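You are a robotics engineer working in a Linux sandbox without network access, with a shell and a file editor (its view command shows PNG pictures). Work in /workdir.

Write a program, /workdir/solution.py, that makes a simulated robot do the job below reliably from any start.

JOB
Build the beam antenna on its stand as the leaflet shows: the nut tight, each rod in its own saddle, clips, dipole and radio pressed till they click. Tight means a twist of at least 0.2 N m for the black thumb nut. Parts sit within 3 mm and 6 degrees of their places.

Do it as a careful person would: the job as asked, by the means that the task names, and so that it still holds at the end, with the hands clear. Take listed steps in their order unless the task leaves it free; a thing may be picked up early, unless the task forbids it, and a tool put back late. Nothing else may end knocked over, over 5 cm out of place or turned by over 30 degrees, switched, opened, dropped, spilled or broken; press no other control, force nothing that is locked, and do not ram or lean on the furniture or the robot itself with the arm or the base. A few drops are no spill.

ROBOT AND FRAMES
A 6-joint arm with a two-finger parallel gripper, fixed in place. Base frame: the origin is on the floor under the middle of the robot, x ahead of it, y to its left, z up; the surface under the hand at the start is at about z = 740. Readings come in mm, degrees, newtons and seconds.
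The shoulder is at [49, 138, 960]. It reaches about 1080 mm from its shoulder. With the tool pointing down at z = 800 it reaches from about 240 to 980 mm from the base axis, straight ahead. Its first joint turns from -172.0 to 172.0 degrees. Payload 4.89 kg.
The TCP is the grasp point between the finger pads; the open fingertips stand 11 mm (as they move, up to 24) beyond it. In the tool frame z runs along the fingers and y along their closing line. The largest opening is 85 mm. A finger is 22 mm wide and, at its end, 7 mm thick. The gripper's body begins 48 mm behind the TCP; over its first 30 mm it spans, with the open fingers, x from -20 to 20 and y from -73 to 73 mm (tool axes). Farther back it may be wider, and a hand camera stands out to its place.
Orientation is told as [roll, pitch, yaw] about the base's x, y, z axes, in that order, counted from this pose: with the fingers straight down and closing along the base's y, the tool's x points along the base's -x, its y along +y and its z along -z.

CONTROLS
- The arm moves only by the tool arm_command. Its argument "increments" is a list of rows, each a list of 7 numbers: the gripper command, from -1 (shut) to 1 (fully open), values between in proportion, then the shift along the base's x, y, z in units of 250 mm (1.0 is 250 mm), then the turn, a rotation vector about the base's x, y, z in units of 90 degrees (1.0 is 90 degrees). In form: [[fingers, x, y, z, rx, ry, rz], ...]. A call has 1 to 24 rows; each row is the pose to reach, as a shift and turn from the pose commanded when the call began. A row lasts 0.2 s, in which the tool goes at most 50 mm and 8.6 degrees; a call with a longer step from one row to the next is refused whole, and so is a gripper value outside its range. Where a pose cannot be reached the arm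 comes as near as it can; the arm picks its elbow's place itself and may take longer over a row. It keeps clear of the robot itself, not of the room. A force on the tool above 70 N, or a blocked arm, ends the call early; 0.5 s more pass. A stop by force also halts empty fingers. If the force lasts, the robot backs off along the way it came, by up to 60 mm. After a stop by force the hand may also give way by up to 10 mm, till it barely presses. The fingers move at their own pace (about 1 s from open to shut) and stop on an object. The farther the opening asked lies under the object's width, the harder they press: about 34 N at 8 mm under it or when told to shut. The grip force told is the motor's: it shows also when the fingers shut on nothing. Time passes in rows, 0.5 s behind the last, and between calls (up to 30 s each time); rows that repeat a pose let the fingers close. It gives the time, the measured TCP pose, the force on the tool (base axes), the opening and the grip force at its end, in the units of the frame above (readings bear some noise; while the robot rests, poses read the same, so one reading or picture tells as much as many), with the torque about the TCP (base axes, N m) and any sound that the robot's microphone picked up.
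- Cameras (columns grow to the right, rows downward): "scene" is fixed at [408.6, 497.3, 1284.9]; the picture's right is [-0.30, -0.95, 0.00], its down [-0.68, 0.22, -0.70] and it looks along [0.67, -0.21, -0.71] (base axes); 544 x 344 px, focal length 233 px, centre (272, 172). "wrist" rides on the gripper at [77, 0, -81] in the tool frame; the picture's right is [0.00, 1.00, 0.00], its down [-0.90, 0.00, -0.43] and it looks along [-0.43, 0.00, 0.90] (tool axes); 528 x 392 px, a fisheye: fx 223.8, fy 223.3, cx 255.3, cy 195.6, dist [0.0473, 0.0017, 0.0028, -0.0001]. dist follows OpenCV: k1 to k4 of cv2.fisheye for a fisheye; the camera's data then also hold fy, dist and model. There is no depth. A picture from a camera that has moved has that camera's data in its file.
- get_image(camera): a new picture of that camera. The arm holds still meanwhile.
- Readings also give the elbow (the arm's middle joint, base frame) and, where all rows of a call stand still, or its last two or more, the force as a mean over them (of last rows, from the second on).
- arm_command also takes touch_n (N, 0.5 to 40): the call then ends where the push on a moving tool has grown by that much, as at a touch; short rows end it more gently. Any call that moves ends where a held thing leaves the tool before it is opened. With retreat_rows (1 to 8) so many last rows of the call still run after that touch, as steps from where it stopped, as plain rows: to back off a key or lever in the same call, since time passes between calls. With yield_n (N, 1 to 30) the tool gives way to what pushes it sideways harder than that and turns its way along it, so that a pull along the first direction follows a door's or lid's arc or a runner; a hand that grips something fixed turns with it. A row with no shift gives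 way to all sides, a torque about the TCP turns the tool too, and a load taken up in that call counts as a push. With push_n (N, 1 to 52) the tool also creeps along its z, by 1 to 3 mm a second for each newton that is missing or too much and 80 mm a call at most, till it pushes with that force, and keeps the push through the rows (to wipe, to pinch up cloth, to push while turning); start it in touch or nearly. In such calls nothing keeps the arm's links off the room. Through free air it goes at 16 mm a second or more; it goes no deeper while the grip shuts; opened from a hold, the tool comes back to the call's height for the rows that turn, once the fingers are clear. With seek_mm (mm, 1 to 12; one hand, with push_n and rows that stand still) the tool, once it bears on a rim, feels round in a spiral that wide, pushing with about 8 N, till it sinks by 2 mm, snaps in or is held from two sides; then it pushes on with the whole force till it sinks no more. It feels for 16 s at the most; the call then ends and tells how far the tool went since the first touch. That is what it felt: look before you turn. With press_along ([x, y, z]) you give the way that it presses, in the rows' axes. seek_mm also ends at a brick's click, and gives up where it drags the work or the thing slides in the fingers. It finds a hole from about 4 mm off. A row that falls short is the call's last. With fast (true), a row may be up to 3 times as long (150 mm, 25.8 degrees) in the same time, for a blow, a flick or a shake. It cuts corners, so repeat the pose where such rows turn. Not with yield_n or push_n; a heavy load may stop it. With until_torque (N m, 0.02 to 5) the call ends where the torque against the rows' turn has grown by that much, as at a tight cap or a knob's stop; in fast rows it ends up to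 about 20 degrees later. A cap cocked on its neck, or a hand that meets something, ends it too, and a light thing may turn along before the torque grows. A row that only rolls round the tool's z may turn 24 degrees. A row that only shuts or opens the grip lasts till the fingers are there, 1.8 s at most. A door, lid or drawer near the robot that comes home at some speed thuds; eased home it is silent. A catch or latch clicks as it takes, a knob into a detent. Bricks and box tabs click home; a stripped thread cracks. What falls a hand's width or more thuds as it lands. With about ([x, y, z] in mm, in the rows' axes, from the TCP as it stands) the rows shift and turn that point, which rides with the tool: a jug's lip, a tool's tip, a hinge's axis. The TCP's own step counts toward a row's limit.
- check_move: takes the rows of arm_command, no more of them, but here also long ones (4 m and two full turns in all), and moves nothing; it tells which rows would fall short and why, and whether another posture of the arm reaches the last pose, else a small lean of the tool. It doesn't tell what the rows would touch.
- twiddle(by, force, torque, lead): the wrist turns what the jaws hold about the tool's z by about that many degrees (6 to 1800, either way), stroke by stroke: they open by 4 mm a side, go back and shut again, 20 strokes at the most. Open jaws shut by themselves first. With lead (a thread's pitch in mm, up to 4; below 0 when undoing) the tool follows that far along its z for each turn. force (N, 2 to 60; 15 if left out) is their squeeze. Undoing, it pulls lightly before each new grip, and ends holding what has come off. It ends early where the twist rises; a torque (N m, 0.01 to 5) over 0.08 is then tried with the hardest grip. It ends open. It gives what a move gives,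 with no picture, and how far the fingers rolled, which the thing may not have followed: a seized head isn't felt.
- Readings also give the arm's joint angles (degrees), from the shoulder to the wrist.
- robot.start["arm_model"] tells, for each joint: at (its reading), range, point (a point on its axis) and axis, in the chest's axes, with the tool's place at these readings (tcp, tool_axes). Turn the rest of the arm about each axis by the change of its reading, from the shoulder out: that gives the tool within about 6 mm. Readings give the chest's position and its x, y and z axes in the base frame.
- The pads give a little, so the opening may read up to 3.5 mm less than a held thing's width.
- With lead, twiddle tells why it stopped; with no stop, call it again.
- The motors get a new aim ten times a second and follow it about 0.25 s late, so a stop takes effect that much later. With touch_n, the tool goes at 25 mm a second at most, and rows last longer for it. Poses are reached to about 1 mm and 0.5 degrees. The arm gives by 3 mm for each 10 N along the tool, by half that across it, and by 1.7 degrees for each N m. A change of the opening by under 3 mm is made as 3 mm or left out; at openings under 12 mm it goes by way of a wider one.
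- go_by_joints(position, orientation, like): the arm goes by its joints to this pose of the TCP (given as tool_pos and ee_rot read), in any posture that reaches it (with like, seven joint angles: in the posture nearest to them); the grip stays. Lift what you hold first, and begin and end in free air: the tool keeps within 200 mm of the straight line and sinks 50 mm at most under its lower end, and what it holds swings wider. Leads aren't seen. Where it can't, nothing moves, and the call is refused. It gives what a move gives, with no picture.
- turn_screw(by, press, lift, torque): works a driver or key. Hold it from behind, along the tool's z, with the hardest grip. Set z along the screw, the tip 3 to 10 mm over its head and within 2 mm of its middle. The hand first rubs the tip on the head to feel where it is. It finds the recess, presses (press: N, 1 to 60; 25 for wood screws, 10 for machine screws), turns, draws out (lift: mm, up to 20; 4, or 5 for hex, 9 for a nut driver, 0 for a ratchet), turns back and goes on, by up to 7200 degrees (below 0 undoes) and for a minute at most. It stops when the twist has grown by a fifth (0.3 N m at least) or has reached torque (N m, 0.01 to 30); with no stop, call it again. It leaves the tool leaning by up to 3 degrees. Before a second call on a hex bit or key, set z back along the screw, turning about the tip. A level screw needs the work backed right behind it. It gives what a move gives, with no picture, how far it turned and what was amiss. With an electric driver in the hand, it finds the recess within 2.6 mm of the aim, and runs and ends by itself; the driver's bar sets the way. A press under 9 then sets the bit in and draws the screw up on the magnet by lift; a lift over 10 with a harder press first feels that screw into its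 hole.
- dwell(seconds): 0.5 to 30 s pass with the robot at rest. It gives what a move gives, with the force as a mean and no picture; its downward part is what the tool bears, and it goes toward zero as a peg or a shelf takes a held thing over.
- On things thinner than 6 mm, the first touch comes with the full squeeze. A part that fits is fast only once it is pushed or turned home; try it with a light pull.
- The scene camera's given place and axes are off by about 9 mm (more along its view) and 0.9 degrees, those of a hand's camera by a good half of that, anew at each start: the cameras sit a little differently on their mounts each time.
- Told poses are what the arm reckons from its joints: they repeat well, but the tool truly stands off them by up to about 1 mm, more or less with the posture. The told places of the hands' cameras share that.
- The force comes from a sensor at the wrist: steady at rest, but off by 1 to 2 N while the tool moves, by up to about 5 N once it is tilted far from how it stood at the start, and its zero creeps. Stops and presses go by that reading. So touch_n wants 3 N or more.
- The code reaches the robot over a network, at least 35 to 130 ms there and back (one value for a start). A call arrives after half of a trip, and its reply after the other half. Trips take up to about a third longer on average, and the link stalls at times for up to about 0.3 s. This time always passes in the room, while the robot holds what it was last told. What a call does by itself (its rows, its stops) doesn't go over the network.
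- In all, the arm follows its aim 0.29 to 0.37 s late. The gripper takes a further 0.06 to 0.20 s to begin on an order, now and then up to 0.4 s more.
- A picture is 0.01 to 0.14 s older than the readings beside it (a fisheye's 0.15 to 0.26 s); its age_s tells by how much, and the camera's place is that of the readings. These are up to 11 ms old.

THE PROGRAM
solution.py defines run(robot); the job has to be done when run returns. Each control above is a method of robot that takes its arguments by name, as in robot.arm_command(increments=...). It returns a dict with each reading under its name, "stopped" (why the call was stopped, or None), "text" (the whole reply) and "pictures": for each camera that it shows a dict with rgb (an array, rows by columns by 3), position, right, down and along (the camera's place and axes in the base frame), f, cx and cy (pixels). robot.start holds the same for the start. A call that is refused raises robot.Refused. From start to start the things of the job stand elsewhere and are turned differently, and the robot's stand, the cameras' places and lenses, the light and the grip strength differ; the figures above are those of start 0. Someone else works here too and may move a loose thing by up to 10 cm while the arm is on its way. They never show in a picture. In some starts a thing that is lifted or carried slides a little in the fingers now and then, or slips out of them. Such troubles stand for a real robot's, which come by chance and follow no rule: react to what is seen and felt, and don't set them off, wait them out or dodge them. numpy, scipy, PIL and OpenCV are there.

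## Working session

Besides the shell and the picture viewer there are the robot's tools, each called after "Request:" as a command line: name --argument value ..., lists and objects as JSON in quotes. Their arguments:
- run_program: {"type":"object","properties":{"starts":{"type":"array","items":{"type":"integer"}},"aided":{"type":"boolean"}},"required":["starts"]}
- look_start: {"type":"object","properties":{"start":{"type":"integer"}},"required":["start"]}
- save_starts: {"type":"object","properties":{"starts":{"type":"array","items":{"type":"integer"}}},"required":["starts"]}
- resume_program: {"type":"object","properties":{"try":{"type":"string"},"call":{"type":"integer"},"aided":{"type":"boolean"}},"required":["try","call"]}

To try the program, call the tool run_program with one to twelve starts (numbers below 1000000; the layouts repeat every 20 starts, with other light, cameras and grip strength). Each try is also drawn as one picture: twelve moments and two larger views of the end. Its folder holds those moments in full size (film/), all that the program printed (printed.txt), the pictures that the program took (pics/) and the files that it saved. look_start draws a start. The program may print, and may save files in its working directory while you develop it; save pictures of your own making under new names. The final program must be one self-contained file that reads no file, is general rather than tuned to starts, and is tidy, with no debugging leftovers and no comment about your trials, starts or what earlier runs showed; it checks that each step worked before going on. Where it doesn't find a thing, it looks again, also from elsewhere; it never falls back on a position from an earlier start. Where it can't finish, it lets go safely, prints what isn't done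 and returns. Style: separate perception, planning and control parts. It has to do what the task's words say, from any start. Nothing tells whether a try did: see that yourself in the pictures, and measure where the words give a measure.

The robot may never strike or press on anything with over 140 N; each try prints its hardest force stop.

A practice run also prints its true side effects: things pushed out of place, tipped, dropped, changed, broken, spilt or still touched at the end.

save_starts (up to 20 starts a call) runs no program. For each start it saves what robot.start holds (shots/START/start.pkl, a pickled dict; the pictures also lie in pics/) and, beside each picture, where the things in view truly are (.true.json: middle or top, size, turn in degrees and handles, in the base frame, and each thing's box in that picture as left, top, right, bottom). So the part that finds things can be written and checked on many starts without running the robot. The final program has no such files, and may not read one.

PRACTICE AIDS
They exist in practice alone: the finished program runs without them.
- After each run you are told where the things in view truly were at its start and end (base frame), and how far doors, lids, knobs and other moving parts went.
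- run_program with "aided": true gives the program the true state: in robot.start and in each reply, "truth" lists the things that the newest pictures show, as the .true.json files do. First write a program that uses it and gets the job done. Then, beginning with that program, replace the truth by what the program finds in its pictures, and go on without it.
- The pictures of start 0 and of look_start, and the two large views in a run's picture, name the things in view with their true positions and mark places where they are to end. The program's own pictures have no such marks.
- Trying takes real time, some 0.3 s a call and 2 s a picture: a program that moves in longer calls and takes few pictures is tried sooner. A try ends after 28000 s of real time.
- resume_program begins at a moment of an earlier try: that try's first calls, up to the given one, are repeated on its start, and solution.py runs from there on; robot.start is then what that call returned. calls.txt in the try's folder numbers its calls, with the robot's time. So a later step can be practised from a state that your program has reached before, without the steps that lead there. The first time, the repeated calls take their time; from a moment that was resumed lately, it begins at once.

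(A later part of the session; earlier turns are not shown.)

```bash
cd /workdir && ls && ls tmp | head -100 && wc -l src/*.py solution.py tmp/final_035.py && diff -r src tmp/src_035 | head -300
```

```text
build.sh
dev.py
ev.sh
hooks.py
lg.sh
lib0.py
mont.py
pics
res.sh
runs
shots
show.sh
solution.py
src
start0
tmp
A.txt
B.txt
C.txt
D.txt
E.txt
_state.py
a.png
all.txt
b.png
bare.py
base.txt
cal0.npy
cal1.npy
cal2.npy
casts.npy
d1.py
d2.py
d3.py
d4.py
d5.py
d6.py
drop.py
e1.py
e2.py
e3.py
ed.py
final_028.py
final_035.py
hand_rake.py
held.pkl
lay.pkl
lay.py
leaf.py
leafplane.npy
m_scene0.png
m_scene1.png
m_wrist0.png
m_wrist1.png
mont.py
n.txt
none.py
nutcheck.py
o1
o1.txt
o2
o2.txt
p1.py
p1.txt
p10.py
p11.py
p12.py
p13.py
p2.py
p2.txt
p3.py
p4.py
p5.py
p6.py
p7.py
p8.py
p9.py
plan_test.py
planner_rake.py
plot.py
prof.py
q0.py
q1.py
q10.py
q11.py
q12.py
q13.py
q14.py
q2.py
q3.py
q4.py
q5.py
q6.py
q7.py
q8.py
q9.py
r1.py
r_clip.png
r_clip3.png
r_clip6.png
r_dipole.png
r_nut.png
r_radio.png
s.py
sa.txt
sb.txt
src_012
src_015
src_022
src_024
src_028
src_035
st.py
t1.py
t10.py
t2.py
    20 src/00_head.py
   214 src/10_geometry.py
   108 src/20_shapes.py
   255 src/30_camera.py
   158 src/40_finder.py
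    50 src/42_calibrate.py
   165 src/43_tumbled.py
   238 src/44_scene.py
    90 src/50_reach.py
    82 src/51_grips.py
   259 src/52_planner.py
   106 src/60_arm.py
   109 src/62_survey.py
   142 src/64_hand.py
   244 src/70_job.py
  2241 solution.py
  2204 tmp/final_035.py
  6685 total
diff -r src/52_planner.py tmp/src_035/52_planner.py
34,45d33
< def bite(points):
<     """The span of the points between the pads, told from the fingertips, and the area that the pads cover of them.
< 
<     The area is nil for a wedge, which would be squeezed out.
<     """
<     x, y, z = points.T
<     held, next_to = (np.abs(x) < 11) & (z < 0), (np.abs(x) < 16) & (z < 5)
<     if held.sum() < 12 or np.ptp(y[next_to]) > np.ptp(y[held]) + 5:
<         return 0.0, 0.0, 0.0
<     return y[held].min(), y[held].max(), cv2.contourArea(cv2.convexHull(points[held, ::2].astype(np.float32)))
< 
< 
81,83d68
<     def _shunning(self, tool):
<         return 10 * sum(near(tool, old, 6, 10) for old in self.shunned)
< 
105c90,91
<                     cost = pinch.cost + self.awkwardness(tool) + 6 / room + 8 / spare + self._shunning(tool)
---
>                     cost = (pinch.cost + self.awkwardness(tool) + 6 / room + 8 / spare
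>                             + 10 * sum(near(tool, old, 6, 10) for old in self.shunned))
148,162c134,143
<     def shut_in(self, part):
<         """Whether a loose part couldn't be taken in its turn, with the earlier ones mounted."""
<         scene = self.scene
<         if part.mounted or part.pose is None or part is scene.boom:
<             return False
<         earlier = scene.parts[:scene.parts.index(part)]
<         clutter = Clutter(scene.things([part, *earlier]) + [(p.kind.solids, scene.goal(p)) for p in earlier])
<         return not any(self.picks(part.kind, part.pose, clutter, next_grips(part.kind, part.pose), least=3.0))
< 
<     def barring(self, part):
<         """The unclipped rod nearest to a part, if the part could be dragged with such rods off; else None."""
<         rods = self.scene.unclipped()
<         if rods and self.dragging(part, without=rods):
<             return min(rods, key=lambda rod: distance(rod.pose, part.pose))
<         return None
---
>     def shut_in(self):
>         """The loose parts that couldn't be taken in their turn, with the earlier ones mounted."""
>         scene, found = self.scene, []
>         for turn_number, part in enumerate(scene.parts):
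>             if not part.mounted and part.pose is not None and part is not scene.boom:
>                 earlier = scene.parts[:turn_number]
>                 clutter = Clutter(scene.things([part, *earlier]) + [(p.kind.solids, scene.goal(p)) for p in earlier])
>                 if not any(self.picks(part.kind, part.pose, clutter, next_grips(part.kind, part.pose), least=3.0)):
>                     found.append(part)
>         return found
164c145
<     def _free_places(self, part, rest, least):
---
>     def _free_places(self, part, rest):
172c153
<             if np.linalg.norm(spot - part.pose[:2, 3]) < least or np.linalg.norm(tried - spot, axis=1).min() < 45:
---
>             if np.linalg.norm(tried - spot, axis=1).min() < 45:
181,182c162,163
<     def parking(self, part, least):
<         """The way to bring a part to a free place at least so far off, as upright as may be; else None."""
---
>     def parking(self, part):
>         """The way to bring a part to a free place on the bench, as upright as may be; else None."""
188c169
<                 for poses in itertools.islice(self._free_places(part, rest, least), 10 if fitting else 0):
---
>                 for poses in itertools.islice(self._free_places(part, rest), 10 if fitting else 0):
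199c180
<         """Yields (cost, tool, width) for the ways to have the fingers round a part, however it is turned to them."""
---
>         """Yields (tool, width) for the ways to have the fingers round a part, however it is turned to them."""
204c185
<                 spots, range(0, 360, 15), (0, 20, -20, 40, -40, 52, -52, 60, -60), (2, 8), (10, 5, 0, -5)):
---
>                 spots, range(0, 360, 30), (0, 20, -20, 40, -40, 52, -52, 60, -60), (2, 6), (6, 0)):
207,210c188,192
<             low, high, area = bite(apply(inverse(tips), itself.points))
<             width = high - low
<             if area > 40 and width < 55:
<                 tool = tips @ shift(0, low + width / 2, -finger_length(width))
---
>             x, y, z = apply(inverse(tips), itself.points).T
>             between = y[(np.abs(x) < 11) & (z < 0)]
>             if len(between) >= 12 and np.ptp(between) < 55 and z[np.abs(x) < 11].min() < -5.5:
>                 width = np.ptp(between)
>                 tool = tips @ shift(0, between.min() + width / 2, -finger_length(width))
212c194
<                     yield width / 4 + 800 / area + self.awkwardness(tool) + self._shunning(tool), tool, width
---
>                     yield tool, width
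214c196
<     def dragging(self, part, without=()):
---
>     def dragging(self, part):
216c198
<         clutter, itself = Clutter(self.scene.things([part, *without])), Clutter([(part.kind.solids, part.pose)])
---
>         clutter, itself = Clutter(self.scene.things([part])), Clutter([(part.kind.solids, part.pose)])
223,225c205,207
<         best, most = None, -np.inf
<         snatches = sorted(self._snatches(part, itself, clutter), key=lambda snatch: snatch[0])
<         for cost, tool, width in snatches[:20]:
---
>         best, most = None, openness((0, 0, 0)) + 2
>         snatches = sorted(self._snatches(part, itself, clutter), key=lambda it: it[1] / 4 + self.awkwardness(it[0]))
>         for tool, width in snatches[:20]:
238,240c220,221
<                     gain = openness(tuple(step.round())) - openness((0, 0, 0)) - 0.03 * np.linalg.norm(step)
<                     worth = gain - cost
<                     if gain > 4 and worth > most and self._way_out(clutter, end, hand) == self.LOOK_BACK:
---
>                     worth = openness(tuple(step.round())) - 0.03 * np.linalg.norm(step) - 0.1 * width
>                     if worth > most and self._way_out(clutter, end, hand) == self.LOOK_BACK:
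diff -r src/64_hand.py tmp/src_035/64_hand.py
73d72
<         part.mounted = part.fast = False
99,102c98,101
<             if not arm.feel(drag.start) or distance(arm.pose, drag.start) < 2.0:
<                 arm.set_opening(0.0)
<                 arm.feel(raised(drag.end, 1.5), force=10)
<                 arm.set_opening(opening)
---
>             arm.feel(drag.start)
>             arm.set_opening(0.0)
>             arm.feel(raised(drag.end, 1.5), force=10)
>             arm.set_opening(opening)
104d102
<         self.planner.shunned.append(drag.start)
diff -r src/70_job.py tmp/src_035/70_job.py
19d18
< ASIDE = 260.0                # so far off, a rod is out of the hand's way
56,57c55,56
<         for part in scene.parts:
<             self._free(part)
---
>         for part in self.planner.shut_in():
>             self._park(part)
83c82
<     def _park(self, part, least=0.0):
---
>     def _park(self, part):
85c84
<         way = self.planner.parking(part, least)
---
>         way = self.planner.parking(part)
91,110d89
<     def _drag(self, part):
<         """Drags a part towards the open and finds it again; tells whether there was a way."""
<         drag = self.planner.dragging(part)
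<         if drag:
<             self.hand.drag(part, drag)
<             self.surveyor.hunt(part)
<             if part.pose is None:
<                 raise Setback(f"the {part.kind.name} isn't to be seen")
<         return bool(drag)
< 
<     def _free(self, part):
<         """Brings a part that is shut in into the open; unclipped rods that bar the way are laid aside."""
<         for _ in range(10):
<             if not self.planner.shut_in(part) or self._park(part):
<                 return
<             if not self._drag(part):
<                 rod = self.planner.barring(part)
<                 if not (rod and self._park(rod, ASIDE)):
<                     return
< 
119c98,99
<             if way or not self._drag(part):
---
>             drag = None if way else planner.dragging(part)
>             if not drag:
120a101,104
>             self.hand.drag(part, drag)
>             self.surveyor.hunt(part)
>             if part.pose is None:
>                 raise Setback(f"the {part.kind.name} isn't to be seen")
```

```bash
cd /workdir && cat src/52_planner.py src/70_job.py
```

```text
# ----------------------------------------------------------------------------
# Planning: picks, paths and parking places.
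# ----------------------------------------------------------------------------

NUT_STROKE = 76.0            # longer strokes would sweep the fingers into the saddles


@dataclass
class Transfer:
    """How a part goes from where it lies to a goal."""
    pinch: Pinch
    grip: np.ndarray         # the tool in the part's frame
    source: np.ndarray       # the part's pose, or one of its lookalikes
    opening: float           # the fingers' opening as they come in
    back: float              # the hand comes in along its axis from so far back
    cost: float
    goal: np.ndarray = None


@dataclass
class Drag:
    """How the hand drags a part along the bench."""
    landing: np.ndarray      # here the open hand comes down,
    start: np.ndarray        # here it shuts,
    end: np.ndarray          # and here it lets go
    width: float


def backed(tool, length):
    return tool @ shift(z=-length)


def bite(points):
    """The span of the points between the pads, told from the fingertips, and the area that the pads cover of them.

    The area is nil for a wedge, which would be squeezed out.
    """
    x, y, z = points.T
    held, next_to = (np.abs(x) < 11) & (z < 0), (np.abs(x) < 16) & (z < 5)
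    if held.sum() < 12 or np.ptp(y[next_to]) > np.ptp(y[held]) + 5:
        return 0.0, 0.0, 0.0
    return y[held].min(), y[held].max(), cv2.contourArea(cv2.convexHull(points[held, ::2].astype(np.float32)))


class Planner:
    """Chooses grips and ways that the arm can manage without touching anything."""

    LOOK_BACK = 50.0         # the hand looks at a part from so far behind its grip
    LET_GO = 7.0             # it opens by so much to let go
    SLANT = 64.0             # and slants by so much at most

    def __init__(self, reach, scene):
        self.reach, self.scene = reach, scene
        self.shunned = []    # the tool's poses at which a grip has failed

    def _arm_fits(self, clutter, tool):
        """Whether the arm reaches a pose with its wrist clear of the bench and all on it."""
        if slant(tool) > self.SLANT or not self.reach.allows(tool):
            return False
        if slant(tool) < 20:
            return True
        wrist, solids = self.reach.wrist(tool), self.reach.wrist_solids()
        leans_out = tool[:2, 2] @ unit(tool[:2, 3]) < -0.3
        return (lowest(solids, wrist) > BENCH_Z + 25 and clutter.room(solids, [wrist]) > 10
                and (not leans_out or self.scene.bench.open_at(placed(hand_solids(0), tool) + placed(solids, wrist))))

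    def hand_room(self, clutter, tool, width, opening):
        """The least gap round the hand as it comes in along its axis and shuts."""
        way = [backed(tool, length) for length in (0, 12, 25, self.LOOK_BACK)]
        if not (self._arm_fits(clutter, tool) and self._arm_fits(clutter, way[-1])
                and min(lowest(hand_solids(gap), tool) for gap in (width, opening)) > BENCH_Z + 1.0):
            return -1.0
        room = clutter.room(hand_solids(opening), way)
        return min(room, clutter.room(hand_solids(width), [tool])) if room > 0 else room

    def awkwardness(self, tool):
        """Favours an upright hand, and a wrist near its middle, which keeps the camera on the robot's side."""
        return (self.reach.posture(tool)[1] / 90) ** 2 + slant(tool) / 8

    def _shunning(self, tool):
        return 10 * sum(near(tool, old, 6, 10) for old in self.shunned)

    def _way_out(self, clutter, tool, solids):
        """How far the hand must draw back with these solids till the way up is clear; None if it never is."""
        for back in (self.LOOK_BACK, 80.0, 110.0, 140.0):
            door = backed(tool, back)
            way = [backed(tool, length) for length in np.arange(25, back, 15)]
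            if not self._arm_fits(clutter, door) or clutter.room(solids, way) < 2:
                return None
            if clutter.room(solids, [raised(door, height) for height in range(0, 100, 15)]) >= 4:
                return back
        return None

    def picks(self, kind, pose, clutter, grips, least=2.0):
        """Yields the ways to take a part that lies at a pose, as transfers without a goal."""
        for source, (pinch, grip) in itertools.product(lookalikes(kind, pose), grips):
            tool = source @ grip
            for spare in (16.0, 9.0):
                opening = pinch.width + spare
                room = self.hand_room(clutter, tool, pinch.width, opening)
                back = room >= least and self._way_out(
                    clutter, tool, hand_solids(opening) + placed(kind.solids, inverse(grip)))
                if back:
                    cost = pinch.cost + self.awkwardness(tool) + 6 / room + 8 / spare + self._shunning(tool)
                    yield Transfer(pinch, grip, source, opening, back, cost)
                    break

    def _transfer(self, picks, goals, clutter):
        """The best of the picks by which a part can be brought to one of the goals, or None."""
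        best = None
        for way in sorted(picks, key=lambda way: way.cost):
            for goal in goals if best is None or way.cost < best.cost else ():
                tool, width = goal @ way.grip, way.pinch.width
                room = self.hand_room(clutter, tool, width, width + self.LET_GO)
                cost = way.cost + self.awkwardness(tool) + 6 / max(room, 1e-3)
                descent = [raised(tool, height) for height in range(20, 100, 15)]
                if room >= 0.5 and (best is None or cost < best.cost) and clutter.room(hand_solids(width), descent) > 2:
                    best = replace(way, goal=goal, cost=cost)
        return best

    def mounting(self, part, swing):
        """The way to bring a part straight to its seat, with the grip swung no further than this; else None."""
        goal, clutter = self.scene.goal(part), Clutter(self.scene.things([part]))
        goals = lookalikes(part.kind, goal)
        if part.kind is NUT:
            goals, swing = [goal @ turn(z=yaw + NUT_STROKE / 2) for yaw in (0, 180)], 0
        return self._transfer(self.picks(part.kind, part.pose, clutter, grips_of(part.kind, swing)), goals, clutter)

    def can_let_go(self, clutter, kind, tool, width):
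        """Whether the hand may go to a pose with a part and open there; the nut it must hold straight."""
        straight = kind is not NUT or slant(tool) < 4
        return straight and self.hand_room(clutter, tool, width, width + self.LET_GO) >= 0

    def nut_grip(self, seat, yaw):
        """The tool's pose round the seated nut, turned by yaw from straight across the boom."""
        return min((seat @ turn(z=yaw) @ grip for _, grip in grips_of(NUT, 0)), key=self.awkwardness)

    def pushing(self, part, height):
        """The tool's pose with the shut fingertips on top of a seated part, or None."""
        clutter = Clutter(self.scene.things([part]))
        top = self.scene.goal(part) @ shift(z=height)
        tools = [top @ turn(z=yaw) @ DOWN @ turn(y=tilt) @ shift(11 * np.sign(tilt), 0, -finger_length(0))
                 for tilt in (0, 15, -15, 30, -30) for yaw in (0, 90, 180, 270)]
        return min((tool for tool in tools if self.hand_room(clutter, tool, 0.0, 0.0) >= 1),
                   key=self.awkwardness, default=None)

    def shut_in(self, part):
        """Whether a loose part couldn't be taken in its turn, with the earlier ones mounted."""
        scene = self.scene
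        if part.mounted or part.pose is None or part is scene.boom:
            return False
        earlier = scene.parts[:scene.parts.index(part)]
        clutter = Clutter(scene.things([part, *earlier]) + [(p.kind.solids, scene.goal(p)) for p in earlier])
        return not any(self.picks(part.kind, part.pose, clutter, next_grips(part.kind, part.pose), least=3.0))

    def barring(self, part):
        """The unclipped rod nearest to a part, if the part could be dragged with such rods off; else None."""
        rods = self.scene.unclipped()
        if rods and self.dragging(part, without=rods):
            return min(rods, key=lambda rod: distance(rod.pose, part.pose))
        return None

    def _free_places(self, part, rest, least):
        """Places on the bare bench, the nearest first: for each, the poses in which a part is easy to take."""
        scene, kind = self.scene, part.kind
        clutter = Clutter(scene.things([part]) + [(p.kind.solids, scene.goal(p)) for p in scene.parts])
        crowd = cKDTree(clutter.points[:, :2])
        outline = surface_points(tuple(kind.solids))[::7]
        tried = [np.full(2, np.inf)]
        for spot in sorted(scene.bench.spots(), key=lambda spot: np.linalg.norm(spot - part.pose[:2, 3])):
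            if np.linalg.norm(spot - part.pose[:2, 3]) < least or np.linalg.norm(tried - spot, axis=1).min() < 45:
                continue
            poses = [upright(*spot, BENCH_Z, heading(part.pose) + yaw) @ rest for yaw in range(0, 360, 45)]
            poses = [pose for pose in poses for points in [apply(pose, outline)[:, :2]]
                     if scene.bench.room(points).min() > 20 and crowd.query(points)[0].min() > 32]
            if poses:
                tried.append(spot)
                yield [pose for pose in poses if any(self.picks(kind, pose, clutter, next_grips(kind, pose), 8.0))]

    def parking(self, part, least):
        """The way to bring a part to a free place at least so far off, as upright as may be; else None."""
        kind, clutter = part.kind, Clutter(self.scene.things([part]))
        for grips in (next_grips(kind, part.pose), grips_of(kind, 180, True)):
            picks = list(self.picks(kind, part.pose, clutter, grips))
            for rest in kind.rests:
                fitting = [way for way in picks if slant(rest @ way.grip) < self.SLANT]
                for poses in itertools.islice(self._free_places(part, rest, least), 10 if fitting else 0):
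                    way = self._transfer(fitting, poses, clutter)
                    if way:
                        return way
        return None

    def _hand_fits(self, clutter, tool, solids):
        return (self._arm_fits(clutter, tool) and lowest(solids, tool) > BENCH_Z + 1
                and clutter.room(solids, [tool], 2) > 1)

    def _snatches(self, part, itself, clutter):
        """Yields (cost, tool, width) for the ways to have the fingers round a part, however it is turned to them."""
        middle = middle_of(part.kind, part.pose)
        far = max(itself.points - middle, key=np.linalg.norm)
        spots = [middle + share * far for share in ((0, 0.7, -0.7) if size_of(part.kind) > 30 else (0,))]
        for spot, yaw, tilt, height, past in itertools.product(
                spots, range(0, 360, 15), (0, 20, -20, 40, -40, 52, -52, 60, -60), (2, 8), (10, 5, 0, -5)):
            tips = hand_at(*spot[:2], max(spot[2] - 12, BENCH_Z) + height, yaw)
            tips = tips @ shift(past * np.sign(tilt), 0, -11 * abs(math.sin(math.radians(tilt)))) @ turn(y=tilt)
            low, high, area = bite(apply(inverse(tips), itself.points))
            width = high - low
            if area > 40 and width < 55:
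                tool = tips @ shift(0, low + width / 2, -finger_length(width))
                if self._hand_fits(clutter, tool, hand_solids(width + self.LET_GO)):
                    yield width / 4 + 800 / area + self.awkwardness(tool) + self._shunning(tool), tool, width

    def dragging(self, part, without=()):
        """The way to drag a part that can't be taken properly furthest into the open; else None."""
        clutter, itself = Clutter(self.scene.things([part, *without])), Clutter([(part.kind.solids, part.pose)])
        crowd, points = cKDTree(clutter.points[:, :2]), itself.points[::25]

        @lru_cache(maxsize=None)
        def openness(step):
            return np.minimum(crowd.query((points + step)[:, :2], k=200)[0].mean(1), 65).mean()

        best, most = None, -np.inf
        snatches = sorted(self._snatches(part, itself, clutter), key=lambda snatch: snatch[0])
        for cost, tool, width in snatches[:20]:
            hand = hand_solids(width + self.LET_GO)
            from_above = (self._way_out(clutter, tool, hand) == self.LOOK_BACK
                          and self.hand_room(clutter, tool, width, width + self.LET_GO) > 1)
            for yaw in range(0, 360, 30):
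                ends = [shift(*length * turn(z=yaw)[:3, 0]) @ tool for length in range(10, 170, 10)]
                way_in = [backed(tool, length) for length in (16, 8)] if from_above else ends
                for end in ends if itself.room(hand, [*way_in, tool], 2) > 1.5 else ():
                    step = (end - tool)[:3, 3]
                    if not (self._hand_fits(clutter, end, hand)
                            and clutter.room(part.kind.solids, [shift(*step + 3 * UP) @ part.pose], 2) > 0
                            and self.scene.bench.under(points + step + 30 * unit(step)).all()):
                        break
                    gain = openness(tuple(step.round())) - openness((0, 0, 0)) - 0.03 * np.linalg.norm(step)
                    worth = gain - cost
                    if gain > 4 and worth > most and self._way_out(clutter, end, hand) == self.LOOK_BACK:
                        best, most = Drag(tool if from_above else end, tool, end, width), worth
        return best

    def route(self, start, end, solids, clutter):
        """Corners of a way up, across and down on which the solids, riding on the tool, keep clear."""
        floor = BENCH_Z + 170 if max(slant(start), slant(end)) > 20 else BENCH_Z
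        for height in np.arange(max(start[2, 3], end[2, 3], floor), BENCH_Z + 330, 12.0):
            over_start, over_end = (self.reach.within(raised(pose, height - pose[2, 3])) for pose in (start, end))
            across = self.reach.line(over_start, over_end, 14.0, 6.0)
            if lowest(solids, over_start) > BENCH_Z + 12 and clutter.room(solids, across) >= 12:
                break
        return over_start, over_end, end


def next_grips(kind, pose):
    """The grips that bring a part nearer to its seat: from above if it is upright, else those that turn it."""
    swing = max(15 * round(lean_of(pose) / 15) - 30, 0)
    return grips_of(kind, swing, swing > 0)

# ----------------------------------------------------------------------------
# Control: the job.
# ----------------------------------------------------------------------------

@dataclass(frozen=True)
class Joint:
    """How a part goes on to its seat; the heights are over the seat."""
    meets: float             # here it first meets the stud, pegs or hole
    entered: float           # below this, they have entered
    snap_top: float = 0.0    # for a part that clicks home: the height of its top


JOINTS = {BOOM: Joint(24.0, 3.0), NUT: Joint(8.0, 6.4), CLIP: Joint(7.0, 3.8, 13.0),
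          DIPOLE: Joint(7.0, 4.0, DIPOLE_Z), RADIO: Joint(9.0, 5.5, 42.0),
          **{rod: Joint(12.0, 3.0) for rod in RODS.values()}}
NUT_PITCH = 1.0
NUT_STROKES = 60
NUT_TORQUE = 0.4
ASIDE = 260.0                # so far off, a rod is out of the hand's way
SETBACKS = 8                 # so many are borne with at each stage of the job


class Builder:
    """Puts the parts together in the leaflet's order."""

    def __init__(self, robot):
        self.arm = Arm(robot, Mount())
        self.scene = Scene()
        self.planner = Planner(self.arm.reach, self.scene)
        self.hand = Hand(self.arm, self.scene, self.planner)
        self.surveyor = Surveyor(self.arm, self.scene, self.hand)

    def build(self):
        setbacks = Counter()
        while SETBACKS not in setbacks.values():
            try:
                self.hand.empty()
                self._work()
                break
            except Setback as setback:
                print(f"Setback: {setback}.")
                setbacks[sum(part.fast for part in self.scene.parts)] += 1
        self._stand_clear()
        undone = [part.kind.name for part in self.scene.parts if not part.fast]
        print("Not done: " + ", ".join(undone) + "." if undone else "The antenna is built.")

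    def _work(self):
        """Does whatever is still to be done."""
        scene = self.scene
        if scene.unclipped() and any(part.tumbled for part in scene.missing()):
            self._inspect(scene.unclipped())
        if scene.mislaid():
            self.surveyor.survey()
        for part in scene.missing():
            self.surveyor.hunt(part)
        for part in scene.parts:
            self._free(part)
        for part in scene.parts:
            if part.pose is None:
                raise Setback(f"the {part.kind.name} isn't to be seen")
            if not part.mounted:
                self._mount(part)
            if not part.fast:
                self._tighten(part) if part.kind is NUT else self._push_home(part)
        self._inspect(scene.parts[1:])

    def _stand_clear(self):
        try:
            self.hand.empty()
            self.arm.travel(raised(self.arm.aim, max(OVERVIEW_Z - self.arm.aim[2, 3], 0)))
        except Setback as setback:
            print(f"Setback: {setback}.")

    def _inspect(self, parts):
        """Makes sure from above that parts sit on their seats."""
        views = self.surveyor.antenna_views()
        astray = [part for part in parts if not self.scene.seated(views, part)]
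        for part in astray:
            part.lose(part.pose)
        if astray:
            raise Setback(f"the {astray[0].kind.name} isn't on its seat")

    def _park(self, part, least=0.0):
        """Moves a part to a free place, turning it towards upright; tells whether there was a way."""
        way = self.planner.parking(part, least)
        if way:
            self.hand.pick(part, way, refuge=way.goal)
            self.hand.set_down()
        return bool(way)

    def _drag(self, part):
        """Drags a part towards the open and finds it again; tells whether there was a way."""
        drag = self.planner.dragging(part)
        if drag:
            self.hand.drag(part, drag)
            self.surveyor.hunt(part)
            if part.pose is None:
                raise Setback(f"the {part.kind.name} isn't to be seen")
        return bool(drag)

    def _free(self, part):
        """Brings a part that is shut in into the open; unclipped rods that bar the way are laid aside."""
        for _ in range(10):
            if not self.planner.shut_in(part) or self._park(part):
                return
            if not self._drag(part):
                rod = self.planner.barring(part)
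                if not (rod and self._park(rod, ASIDE)):
                    return

    def _way_to_seat(self, part):
        """Plans how a part gets to its seat; one that is shut in or has tumbled is first moved."""
        planner = self.planner
        for _ in range(8):
            way = planner.mounting(part, 0) or planner.mounting(part, 60 if part.kind is RADIO else 15)
            if not way and self._park(part):
                continue
            way = way or planner.mounting(part, 60)
            if way or not self._drag(part):
                return way
        return None

    def _mount(self, part):
        """Brings a part to its seat and, if it is one that clicks, presses it home."""
        hand, joint = self.hand, JOINTS[part.kind]
        way = self._way_to_seat(part)
        if way is None:
            part.lose(part.pose)
            raise Setback(f"the {part.kind.name} can't be brought to its seat")
        hand.pick(part, way)
        clicks = self.arm.clicks
        if not any(self._lower(way.goal, joint) for _ in range(3)):
            raise Setback(f"the {part.kind.name} doesn't go on to its seat")
        rests = way.goal
        if part.kind is NUT:
            rests = raised(way.goal, hand.gap(way.goal))
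            self.arm.press(4, rows=4)
            self.arm.follow(self.arm.rolling(NUT_STROKE), until_torque=0.1)
        elif joint.snap_top:
            self._press((18, 25, 31), clicks, self.arm.pose[2, 3] - hand.gap(way.goal) - 2.5)
        part.sit()
        hand.let_go(rests)
        if joint.snap_top:
            part.fast = self.arm.clicks > clicks
        self._check(part)

    def _check(self, part):
        """Makes sure by a picture, or else by more of them, that a part sits on its seat."""
        view = self.arm.look()
        if not self.scene.seated([view], part):
            self._inspect([part])
        elif part.kind in (BOOM, NUT):
            self.scene.refit_boom([view])

    def _lower(self, goal, joint):
        """Lines the held part up and lowers it; tells whether its stud, pegs or pin have entered."""
        arm, hand = self.arm, self.hand
        hand.go(hand.tool_for(raised(goal, joint.meets + 12)))
        view = arm.look()
        if not (hand.grips() and hand.refit(view)):
            raise Setback(f"the {hand.part.kind.name} doesn't sit right in the fingers")
        goal = self.scene.sighted_goal(view, hand.part, goal, hand.held)
        tool = hand.tool_for(goal)
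        if not self.planner.can_let_go(hand.clutter(), hand.part.kind, tool, hand.width):
            raise Setback(f"the {hand.part.kind.name} has slid too far in the fingers")
        arm.travel(raised(tool, joint.meets + 3), pace=5)
        touched = arm.feel(raised(tool, -3), force=4, pace=2)

        def stuck():
            return touched and hand.grips() and hand.gap(goal) > joint.entered

        if stuck() and joint.snap_top:
            arm.press(7, rows=5)
        if stuck() and hand.part.kind not in RODS.values():
            arm.press(8, seek_mm=3)
            arm.follow([shift(*(arm.aim - tool)[:3, 3]) @ tool] * 3)
        if not hand.grips():
            raise Setback(f"the {hand.part.kind.name} slipped out")
        return touched and not stuck()

    def _press(self, forces, clicks, floor):
        """Presses harder and harder till a click is heard, or the hand has sunk to a floor."""
        arm = self.arm
        for force in forces:
            if arm.clicks > clicks or arm.pose[2, 3] < floor:
                break
            arm.press(force, rows=8)
        arm.press(1.5, rows=5)

    def _push_home(self, part):
        """Presses a part that hasn't clicked yet with the tips of the shut fingers."""
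        arm, joint = self.arm, JOINTS[part.kind]
        tool = self.planner.pushing(part, joint.snap_top)
        if tool is None:
            raise Setback(f"the {part.kind.name} can't be pressed")
        arm.set_opening(0.0)
        self.hand.go(raised(tool, joint.meets + 6))
        clicks = arm.clicks
        arm.feel(raised(tool, -2), force=4, pace=2)
        self._press((25, 36, 46), clicks, tool[2, 3] - 2.5)
        home = arm.clicks > clicks or abs(arm.pose[2, 3] - tool[2, 3]) < 1.0
        arm.travel(raised(tool, 30), pace=15)
        arm.set_opening(FULL_OPENING / 2)
        self._check(part)
        if not home:
            raise Setback(f"the {part.kind.name} doesn't click")
        part.fast = True

    def _tighten(self, nut):
        """Runs the nut down in short strokes with a light grip, then tightens it."""
        arm, seat = self.arm, self.scene.goal(nut)
        width = PINCHES[NUT][0].width
        start = self.planner.nut_grip(seat, NUT_STROKE / 2)
        height = (nut.pose - seat)[2, 3]
        lead = NUT_PITCH * NUT_STROKE / 360
        arm.set_opening(width + 6)
        self.hand.go(raised(start, height + 22))
        idle = arm.force
        if arm.feel(raised(start, height)):
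            raise Setback("the fingers don't get round the nut")
        for _ in range(NUT_STROKES):
            resists = "torque" in arm.stop
            back = [arm.aim, *arm.rolling(wrap(heading(arm.aim) - heading(start))), raised(start, height)]
            arm.follow(back + back[-1:], [width + 6] * len(back) + [width - 5])
            if resists:
                arm.twiddle(by=NUT_STROKE, lead=NUT_PITCH, force=25, torque=NUT_TORQUE)
                nut.fast = "torque" in arm.stop
                if nut.fast:
                    break
            else:
                arm.follow(arm.rolling(NUT_STROKE, lead), until_torque=0.08)
                start = shift(*np.clip(0.05 * (arm.force - idle)[:2], -0.3, 0.3)) @ start
            height = max(height - lead, 0.0)
            nut.pose = raised(seat, height)
        arm.set_opening(width + 6)
        arm.travel(backed(arm.aim, 12), backed(arm.aim, Planner.LOOK_BACK), pace=15)
        if not nut.fast:
            raise Setback("the nut doesn't get tight")
        nut.pose = seat
        self._check(nut)


def run(robot):
    Builder(robot).build()
```

```bash
cd /workdir && cat src/64_hand.py src/60_arm.py src/62_survey.py; cat tmp/q14.py; cat tmp/two.sh; cat res.sh; cat tmp/y2.py
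```

```text
# ----------------------------------------------------------------------------
# Control: taking, carrying and letting go.
# ----------------------------------------------------------------------------

class Hand:
    """The gripper and what it holds."""

    def __init__(self, arm, scene, planner):
        self.arm, self.scene, self.planner = arm, scene, planner
        self.part = None     # the part in the hand,
        self.held = None     # its pose in the tool frame,
        self.width = None    # its width between the fingers,
        self.refuge = None   # and a pose at which it can be set down

    def clutter(self):
        return Clutter(self.scene.things([self.part]))

    def tool_for(self, pose):
        """The tool's pose that brings the held part to a pose."""
        return pose @ inverse(self.held)

    def gap(self, pose):
        """How far the held part stands above a pose."""
        return (self.arm.pose @ self.held - pose)[2, 3]

    def grips(self):
        return self.arm.opening > self.arm.asked_opening + 2.5 and "left the tool" not in self.arm.stop

    def go(self, target):
        """Takes the hand, with what it holds, to a pose by a clear way."""
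        solids = hand_solids(self.arm.opening)
        if self.part:
            solids += placed(self.part.kind.solids, self.held)
        self.arm.travel(*self.planner.route(self.arm.aim, target, solids, self.clutter()))

    def views_round(self, point, kind):
        """Yields slanting pictures of a place from up to four sides, from as low as the things there allow."""
        arm = self.arm
        things = points_of(self.scene.things())
        top = things[np.linalg.norm((things - point)[:, :2], axis=1) < 150, 2].max(initial=BENCH_Z)
        height = max(top + 40, point[2] + 65 + 0.6 * size_of(kind))
        for yaw in (45, -45, -135, 135):
            above = hand_at(*point[:2], height, arm.reach.posture(hand_at(*point))[0] + yaw)
            for aside in (0.45, 0.2, -0.2, -0.6, 0.9, -1.1, 1.3):
                tool = above @ shift(aside * (height - point[2]))
                if arm.reach.allows(tool) and self.scene.bench.open_at(placed(hand_solids(0), tool)):
                    self.go(tool)
                    arm.open_wide()
                    yield arm.look()
                    break

    def pick(self, part, way, refuge=None):
        """Takes a part up, after a last look at it."""
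        arm = self.arm
        part.pose = way.source
        views = []
        if slant(part.pose @ way.grip) > 20:
            views = list(itertools.islice(self.views_round(middle_of(part.kind, part.pose), part.kind), 2))
        planned = way.source @ way.grip
        arm.set_opening(way.opening)
        self.go(backed(planned, way.back))
        trouble = self._grasp(part, way, views)
        if trouble:
            arm.set_opening(way.opening)
            arm.travel(backed(planned, way.back), pace=15)
            self.planner.shunned.append(planned)
            part.lose(way.source, part.tumbled)
            raise Setback(f"the {part.kind.name} {trouble}")
        tool = part.pose @ way.grip
        miss = (inverse(tool) @ arm.pose)[:3, 3] * (1, 0, 1)
        self.part, self.held, self.width = part, inverse(way.grip @ shift(*miss)), way.pinch.width
        self.refuge = part.pose if refuge is None else refuge
        part.mounted = part.fast = False
        if arm.feel(backed(arm.aim, 16), force=12) or not self.grips():
            raise Setback(f"the {part.kind.name} didn't come up")
        if angle_between(tool[:3, 2], -UP) > 5:
            arm.travel(backed(tool, way.back), pace=15)

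    def _grasp(self, part, way, views):
        """Shuts the fingers on a part; tells what went wrong, if anything."""
        arm = self.arm
        if way.back > Planner.LOOK_BACK:
            arm.travel(backed(part.pose @ way.grip, Planner.LOOK_BACK), pace=15)
        if not self.scene.refit(views or [arm.look()], part):
            self.scene.mirages.append((part.kind, part.pose))
            return "isn't where it was seen"
        tool = part.pose @ way.grip
        if arm.feel(backed(tool, 25), tool) and distance(arm.pose, tool) > 2.5:
            return "can't be reached: something is in the way"
        arm.set_opening(way.pinch.width - 10)
        return "isn't between the fingers" if abs(arm.opening - way.pinch.width + 1.0) > 3.0 else None

    def drag(self, part, drag):
        """Drags a part into the open; after that its place isn't known."""
        arm, opening = self.arm, drag.width + Planner.LET_GO
        arm.set_opening(opening)
        self.go(backed(drag.landing, Planner.LOOK_BACK))
        if not arm.feel(backed(drag.landing, 25), drag.landing):
            if not arm.feel(drag.start) or distance(arm.pose, drag.start) < 2.0:
                arm.set_opening(0.0)
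                arm.feel(raised(drag.end, 1.5), force=10)
                arm.set_opening(opening)
            arm.travel(drag.end, pace=12)
        self.planner.shunned.append(drag.start)
        part.lose(arm.aim)
        arm.travel(backed(arm.aim, Planner.LOOK_BACK), pace=15)

    def refit(self, view):
        """Notes from a view how the part now sits between the fingers; tells whether it is seen there."""
        fit = fit_held(view, self.part.kind, self.held, self.scene.screens([self.part], view.tool[:3, 3], 200))
        if fit.good(0.45, 10):
            self.held = fit.pose
        return fit.good(0.45, 10)

    def let_go(self, pose):
        arm = self.arm
        self.part.pose, self.part = pose, None
        arm.set_opening(self.width + Planner.LET_GO)
        arm.travel(backed(arm.aim, 12), backed(arm.aim, Planner.LOOK_BACK), pace=15)

    def set_down(self):
        """Puts the held part on its refuge."""
        self.go(raised(self.tool_for(self.refuge), 20))
        self.refit(self.arm.look())
        self.arm.travel(raised(self.tool_for(self.refuge), 12), pace=5)
        self.arm.feel(raised(self.tool_for(self.refuge), -3), force=3, pace=2)
        if not self.grips():
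            raise Setback(f"the {self.part.kind.name} slipped out")
        self.let_go(self.refuge)

    def empty(self):
        """After a setback: sets down what the hand still holds, or notes that it has lost it."""
        if not self.part:
            return
        self.arm.set_opening(self.width - 10)
        if self.grips():
            self.set_down()
        else:
            self.part.lose(self.arm.pose)
            self.part = None


# ----------------------------------------------------------------------------
# Control: moving the arm.
# ----------------------------------------------------------------------------

class Setback(Exception):
    """A step didn't go as planned; it may be tried again."""


def tool_pose(reply):
    pose = shift(*reply["tool_pos"])
    pose[:3, :3] = Rotation.from_euler("xyz", reply["ee_rot"], degrees=True).as_matrix()
    return pose @ DOWN


class Arm:
    """The robot's controls in terms of poses."""

    ROWS = 20
    GIVE = 0.3               # mm that the arm gives for each newton along the tool

    def __init__(self, robot, mount):
        self.robot, self.mount = robot, mount
        self.reach = Reach(robot.start)
        self.asked_opening = FULL_OPENING
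        self.clicks = 0          # the parts heard to click home, less those heard to pop out again
        self._note(robot.start)
        self.aim = self.pose     # the pose that the motors were last given

    def _note(self, reply):
        self.pose, self.opening = tool_pose(reply), reply["width"]
        self.force = np.array(reply["contact_force"], float)
        self.stop = (reply.get("stopped") or "").split("; the commanded")[0]
        heard = " ".join(line for line in reply.get("text", "").splitlines() if line.startswith("heard"))
        self.clicks += heard.count("snap") + heard.count("click") - heard.count("pop")

    def _call(self, control, **arguments):
        try:
            reply = control(**arguments)
        except self.robot.Refused as refusal:
            raise Setback(f"a move was refused ({refusal})") from refusal
        self._note(reply)
        if not self.stop and "out of reach" in reply["text"]:
            self.stop = "out of reach"

    def _row(self, pose, opening):
        rotation = untwist(pose @ inverse(self.aim))[3:]
        fingers = float(np.clip(2 * opening / FULL_OPENING - 1, -1, 1))
        return [fingers, *((pose - self.aim)[:3, 3] / 250).tolist(), *(rotation / 90).tolist()]

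    def follow(self, poses, openings=None, **options):
        """Runs through poses, a row each; tells whether nothing stopped the arm."""
        steps = list(zip(poses, openings or [self.asked_opening] * len(poses)))
        for first in range(0, len(steps), self.ROWS):
            batch = steps[first:first + self.ROWS]
            self._call(self.robot.arm_command, increments=[self._row(*step) for step in batch], **options)
            self.aim, self.asked_opening = batch[-1]
            if self.stop:
                self.aim = self.pose
                return False
        return True

    def _legs(self, corners, step, turn_step):
        poses = [self.aim]
        for corner in corners:
            poses += self.reach.line(poses[-1], corner, step, turn_step)
        return poses[1:]

    def travel(self, *corners, pace=36.0):
        """Goes through free air by straight legs."""
        poses = self._legs(corners, pace, 7.0)
        arrived = self.follow(poses + poses[-1:] * 2) and near(self.pose, self.aim, 4.0, 2.0)
        trust = 0.3 if near(self.pose, self.aim, 1.2, 0.8) else 1.0
        self.aim = self.aim @ twist(trust * untwist(inverse(self.aim) @ self.pose))
        if not arrived:
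            raise Setback(self.stop or "the arm didn't get where it was sent")

    def feel(self, *corners, force=5.0, pace=4.0):
        """Goes slowly by straight legs; tells whether it touched something on the way."""
        return not self.follow(self._legs(corners, pace, 3.0), touch_n=force)

    def set_opening(self, opening):
        self.follow([self.aim], [max(opening, 0.0)])

    def open_wide(self):
        if self.asked_opening < FULL_OPENING:
            self.set_opening(FULL_OPENING)

    def press(self, force, rows=6, **options):
        """Pushes straight down with a force."""
        if self.follow([self.aim] * rows, push_n=force, press_along=[0.0, 0.0, -1.0], **options):
            self.aim = raised(self.pose, -self.GIVE * self.force[2])

    def rolling(self, angle, sink=0.0):
        """Rows that roll the tool about its own axis, as it sinks along it."""
        count = math.ceil(abs(angle) / 20)
        return [self.aim @ upright(0, 0, sink * k / count, angle * k / count) for k in range(1, count + 1)]

    def twiddle(self, **options):
        self._call(self.robot.twiddle, **options)
        self.aim, self.asked_opening = self.pose, self.opening

    def look(self):
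        picture = self.robot.get_image(camera="wrist")["pictures"]["wrist"]
        return View(picture, self.mount, self.pose, self.opening)


# ----------------------------------------------------------------------------
# Control: carrying the camera about.
# ----------------------------------------------------------------------------

OVERVIEW_Z = BENCH_Z + 310
SWEEP = ((570, 0), (570, 400), (780, 330), (780, 0), (440, 220), (640, -220), (600, 580), (860, 170))
CALIBRATION = ((-90, 210, 80), (-90, 120, 0), (0, 120, 0), (90, 120, 0), (90, 210, 80), (0, 230, -110))


class Surveyor:
    """Takes the pictures from which the scene is known."""

    def __init__(self, arm, scene, hand):
        self.arm, self.scene, self.hand = arm, scene, hand
        self.rounds = 0

    def look_from(self, x, y, z):
        """Looks down, with the fingers open, from as near to a place as the arm reaches."""
        arm = self.arm
        target = arm.reach.within(hand_at(x, y, z), 0.99)
        height = max(z, arm.aim[2, 3])
        arm.travel(*(raised(pose, height - pose[2, 3]) for pose in (arm.aim, target)), target, pace=45)
        arm.open_wide()
        return arm.look()

    def _viewpoints(self, parts):
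        """Places to look from: round the places where parts were lost, then over the whole bench."""
        close = [part.lost_at + offset for part in parts if part.lost_at is not None
                 for offset in ((0, -90), (0, 90), (110, 0))]
        offset = 45 * np.array([math.sin(2 * self.rounds), math.sin(3 * self.rounds)])
        self.rounds += 1
        return [*close, *(SWEEP + offset)]

    def survey(self):
        """Looks over the bench till the stand and all loose parts are found, or all of it is seen."""
        scene, overviews, searched = self.scene, [], 0
        for spot in self._viewpoints(scene.mislaid()):
            overviews.append(self.look_from(*spot, OVERVIEW_Z))
            if scene.stand is None and len(overviews) >= 4:
                self._calibrate(overviews)
            if scene.stand is not None and len(overviews) >= 2:
                scene.search(overviews[searched:], overviews)
                searched = len(overviews)
                if not scene.mislaid():
                    break
        if scene.stand is None:
            raise Setback("the stand isn't to be seen")
        scene.bench = scene.bench or Bench(scene.stand[:2, 3])
        scene.bench.add(overviews, scene.things())
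        if scene.mislaid():
            scene.mirages.clear()

    def hunt(self, part):
        """Seeks a part that may lie in any way: from above by its colour, then from close by its shape."""
        scene, stains, tried = self.scene, [], [np.full(3, np.inf)]
        seat = scene.goal(part)[:3, 3]
        if part.lost_at is None:
            part.lost_at = scene.stand[:2, 3]
        elif np.linalg.norm(seat[:2] - part.lost_at) < 40 and self._look_close(part, seat):
            return
        for spot in self._viewpoints([part]):
            stains.append(Stain(self.look_from(*spot, OVERVIEW_Z), part.kind, scene.things()))
            suspects = scene.suspects(stains, part) if len(stains) >= 3 else ()
            fresh = (point for point in suspects if np.linalg.norm(tried - point, axis=1).min() > 40)
            for point in itertools.islice(fresh, 1):
                tried.append(point)
                if self._look_close(part, point):
                    return

    def _look_close(self, part, point):
        """Whether a lost part is found near a point; if it shows off to one side, it is looked at there."""
        for _ in range(2):
            views = list(self.hand.views_round(point, part.kind))
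            if len(views) < 2 or self.scene.landed(views, part):
                break
            pose = self.scene.identify(views, part.kind, point)
            if pose is None:
                break
            aim, point = point, middle_of(part.kind, pose)
            if np.linalg.norm(point - aim) < 30 + size_of(part.kind) / 3:
                part.pose = pose
                break
        return part.pose is not None

    def _calibrate(self, overviews):
        """Looks at the stand from several sides and heights, to learn its place and the camera's."""
        sightings = [(view, find_stand(view, view.tool[:2, 3], 380)) for view in overviews]
        sightings = [(view, pose) for view, pose in sightings if pose is not None]
        if not sightings:
            return
        views = [view for view, _ in sightings]
        stand = fit_mount(views, [pose for _, pose in sightings]).pose
        for yaw, height, aside in CALIBRATION:
            self.arm.travel(hand_at(*stand[:2, 3], BENCH_Z + height, yaw) @ shift(-35, aside), pace=45)
            view = self.arm.look()
            pose = find_stand(view, stand[:2, 3], 80)
            if pose is not None:
                poses = [stand] * len(views) + [pose]
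                views.append(view)
                stand = fit_mount(views, poses).pose
        if len(views) >= 5:
            self.scene.stand = toward_pin(views, stand)

    def antenna_views(self):
        """Pictures from above both halves of the boom."""
        places = apply(self.scene.goal(self.scene.boom), [(-95, 0, 0), (95, 0, 0)])
        return [self.look_from(x - 50, y, BENCH_Z + 200) for x, y, _ in places]


exec(open('/workdir/tmp/q7.py').read())
sc=scene_of(8); pl=Planner(RE,sc)
for p in sc.parts[:8]: p.pose=sc.goal(p); p.sit(); p.fast=True
for p,q in zip(sc.parts[9:12],[(536,546,740,-112),(464,426,740,-123),(481,494,740,-68)]): p.pose=upright(*q)
part=sc.parts[8]; sc.parts[3].pose=None
for q in ((594.1,502.3,740.1,79.6),(600.4,513.4,740.2,-103.9)):
    part.pose=upright(*q); t0=time.time()
    it=Clutter([(part.kind.solids,part.pose)])
    S=sorted(pl._snatches(part,it,Clutter(sc.things([part]))),key=lambda s:s[0]); print(len(S),len(it.points))
    for c,t,w in S[:5]: print('  %.1f'%c,H(t),'w%.0f'%w,'area %.0f'%bite(apply(inverse(t@shift(z=finger_length(w))),it.points))[2])
    d=pl.dragging(part); print(d and (H(d.start),(d.end-d.start)[:2,3],d.landing is d.end),time.time()-t0)
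#!/bin/bash
# two.sh out script args...
o=$1; s=$2; shift 2; cd /workdir
OMP_NUM_THREADS=1 timeout 570 python3 $s 0 "$@" > tmp/o1.txt 2>&1 &
OMP_NUM_THREADS=1 timeout 570 python3 $s 1 "$@" > tmp/o2.txt 2>&1; wait
cat tmp/o1.txt tmp/o2.txt | sort -n > $o; echo "cases $(wc -l < $o) failing $(grep -c '!' $o)"
#!/bin/bash
# res.sh run call devfile : build for resume_program; devfile uses resumed(robot)
cd /workdir; cat > tmp/_state.py <<F
def resumed(robot):
    b=Builder(robot); load_state(b,"$(cat runs/$1*/state_$2.txt)",$2); return b
F
./build.sh tmp/_state.py $3
def run(robot):
    b=resumed(robot); sc=b.scene; _N[0]=266
    b.arm.aim=b.arm.pose; b.arm.asked_opening=b.arm.opening
    for p in sc.parts[:8]: p.pose=sc.goal(p); p.sit(); p.fast=True
    for p,q in zip(sc.parts[9:12],[(536,546,740,-112),(464,426,740,-123),(481,494,740,-68)]): p.pose=upright(*q)
    sc.parts[8].lose(b.arm.pose)
    sc.refit_boom(b.surveyor.antenna_views())
    for p in sc.parts[1:8]: p.pose=sc.goal(p)
    b.build()
```

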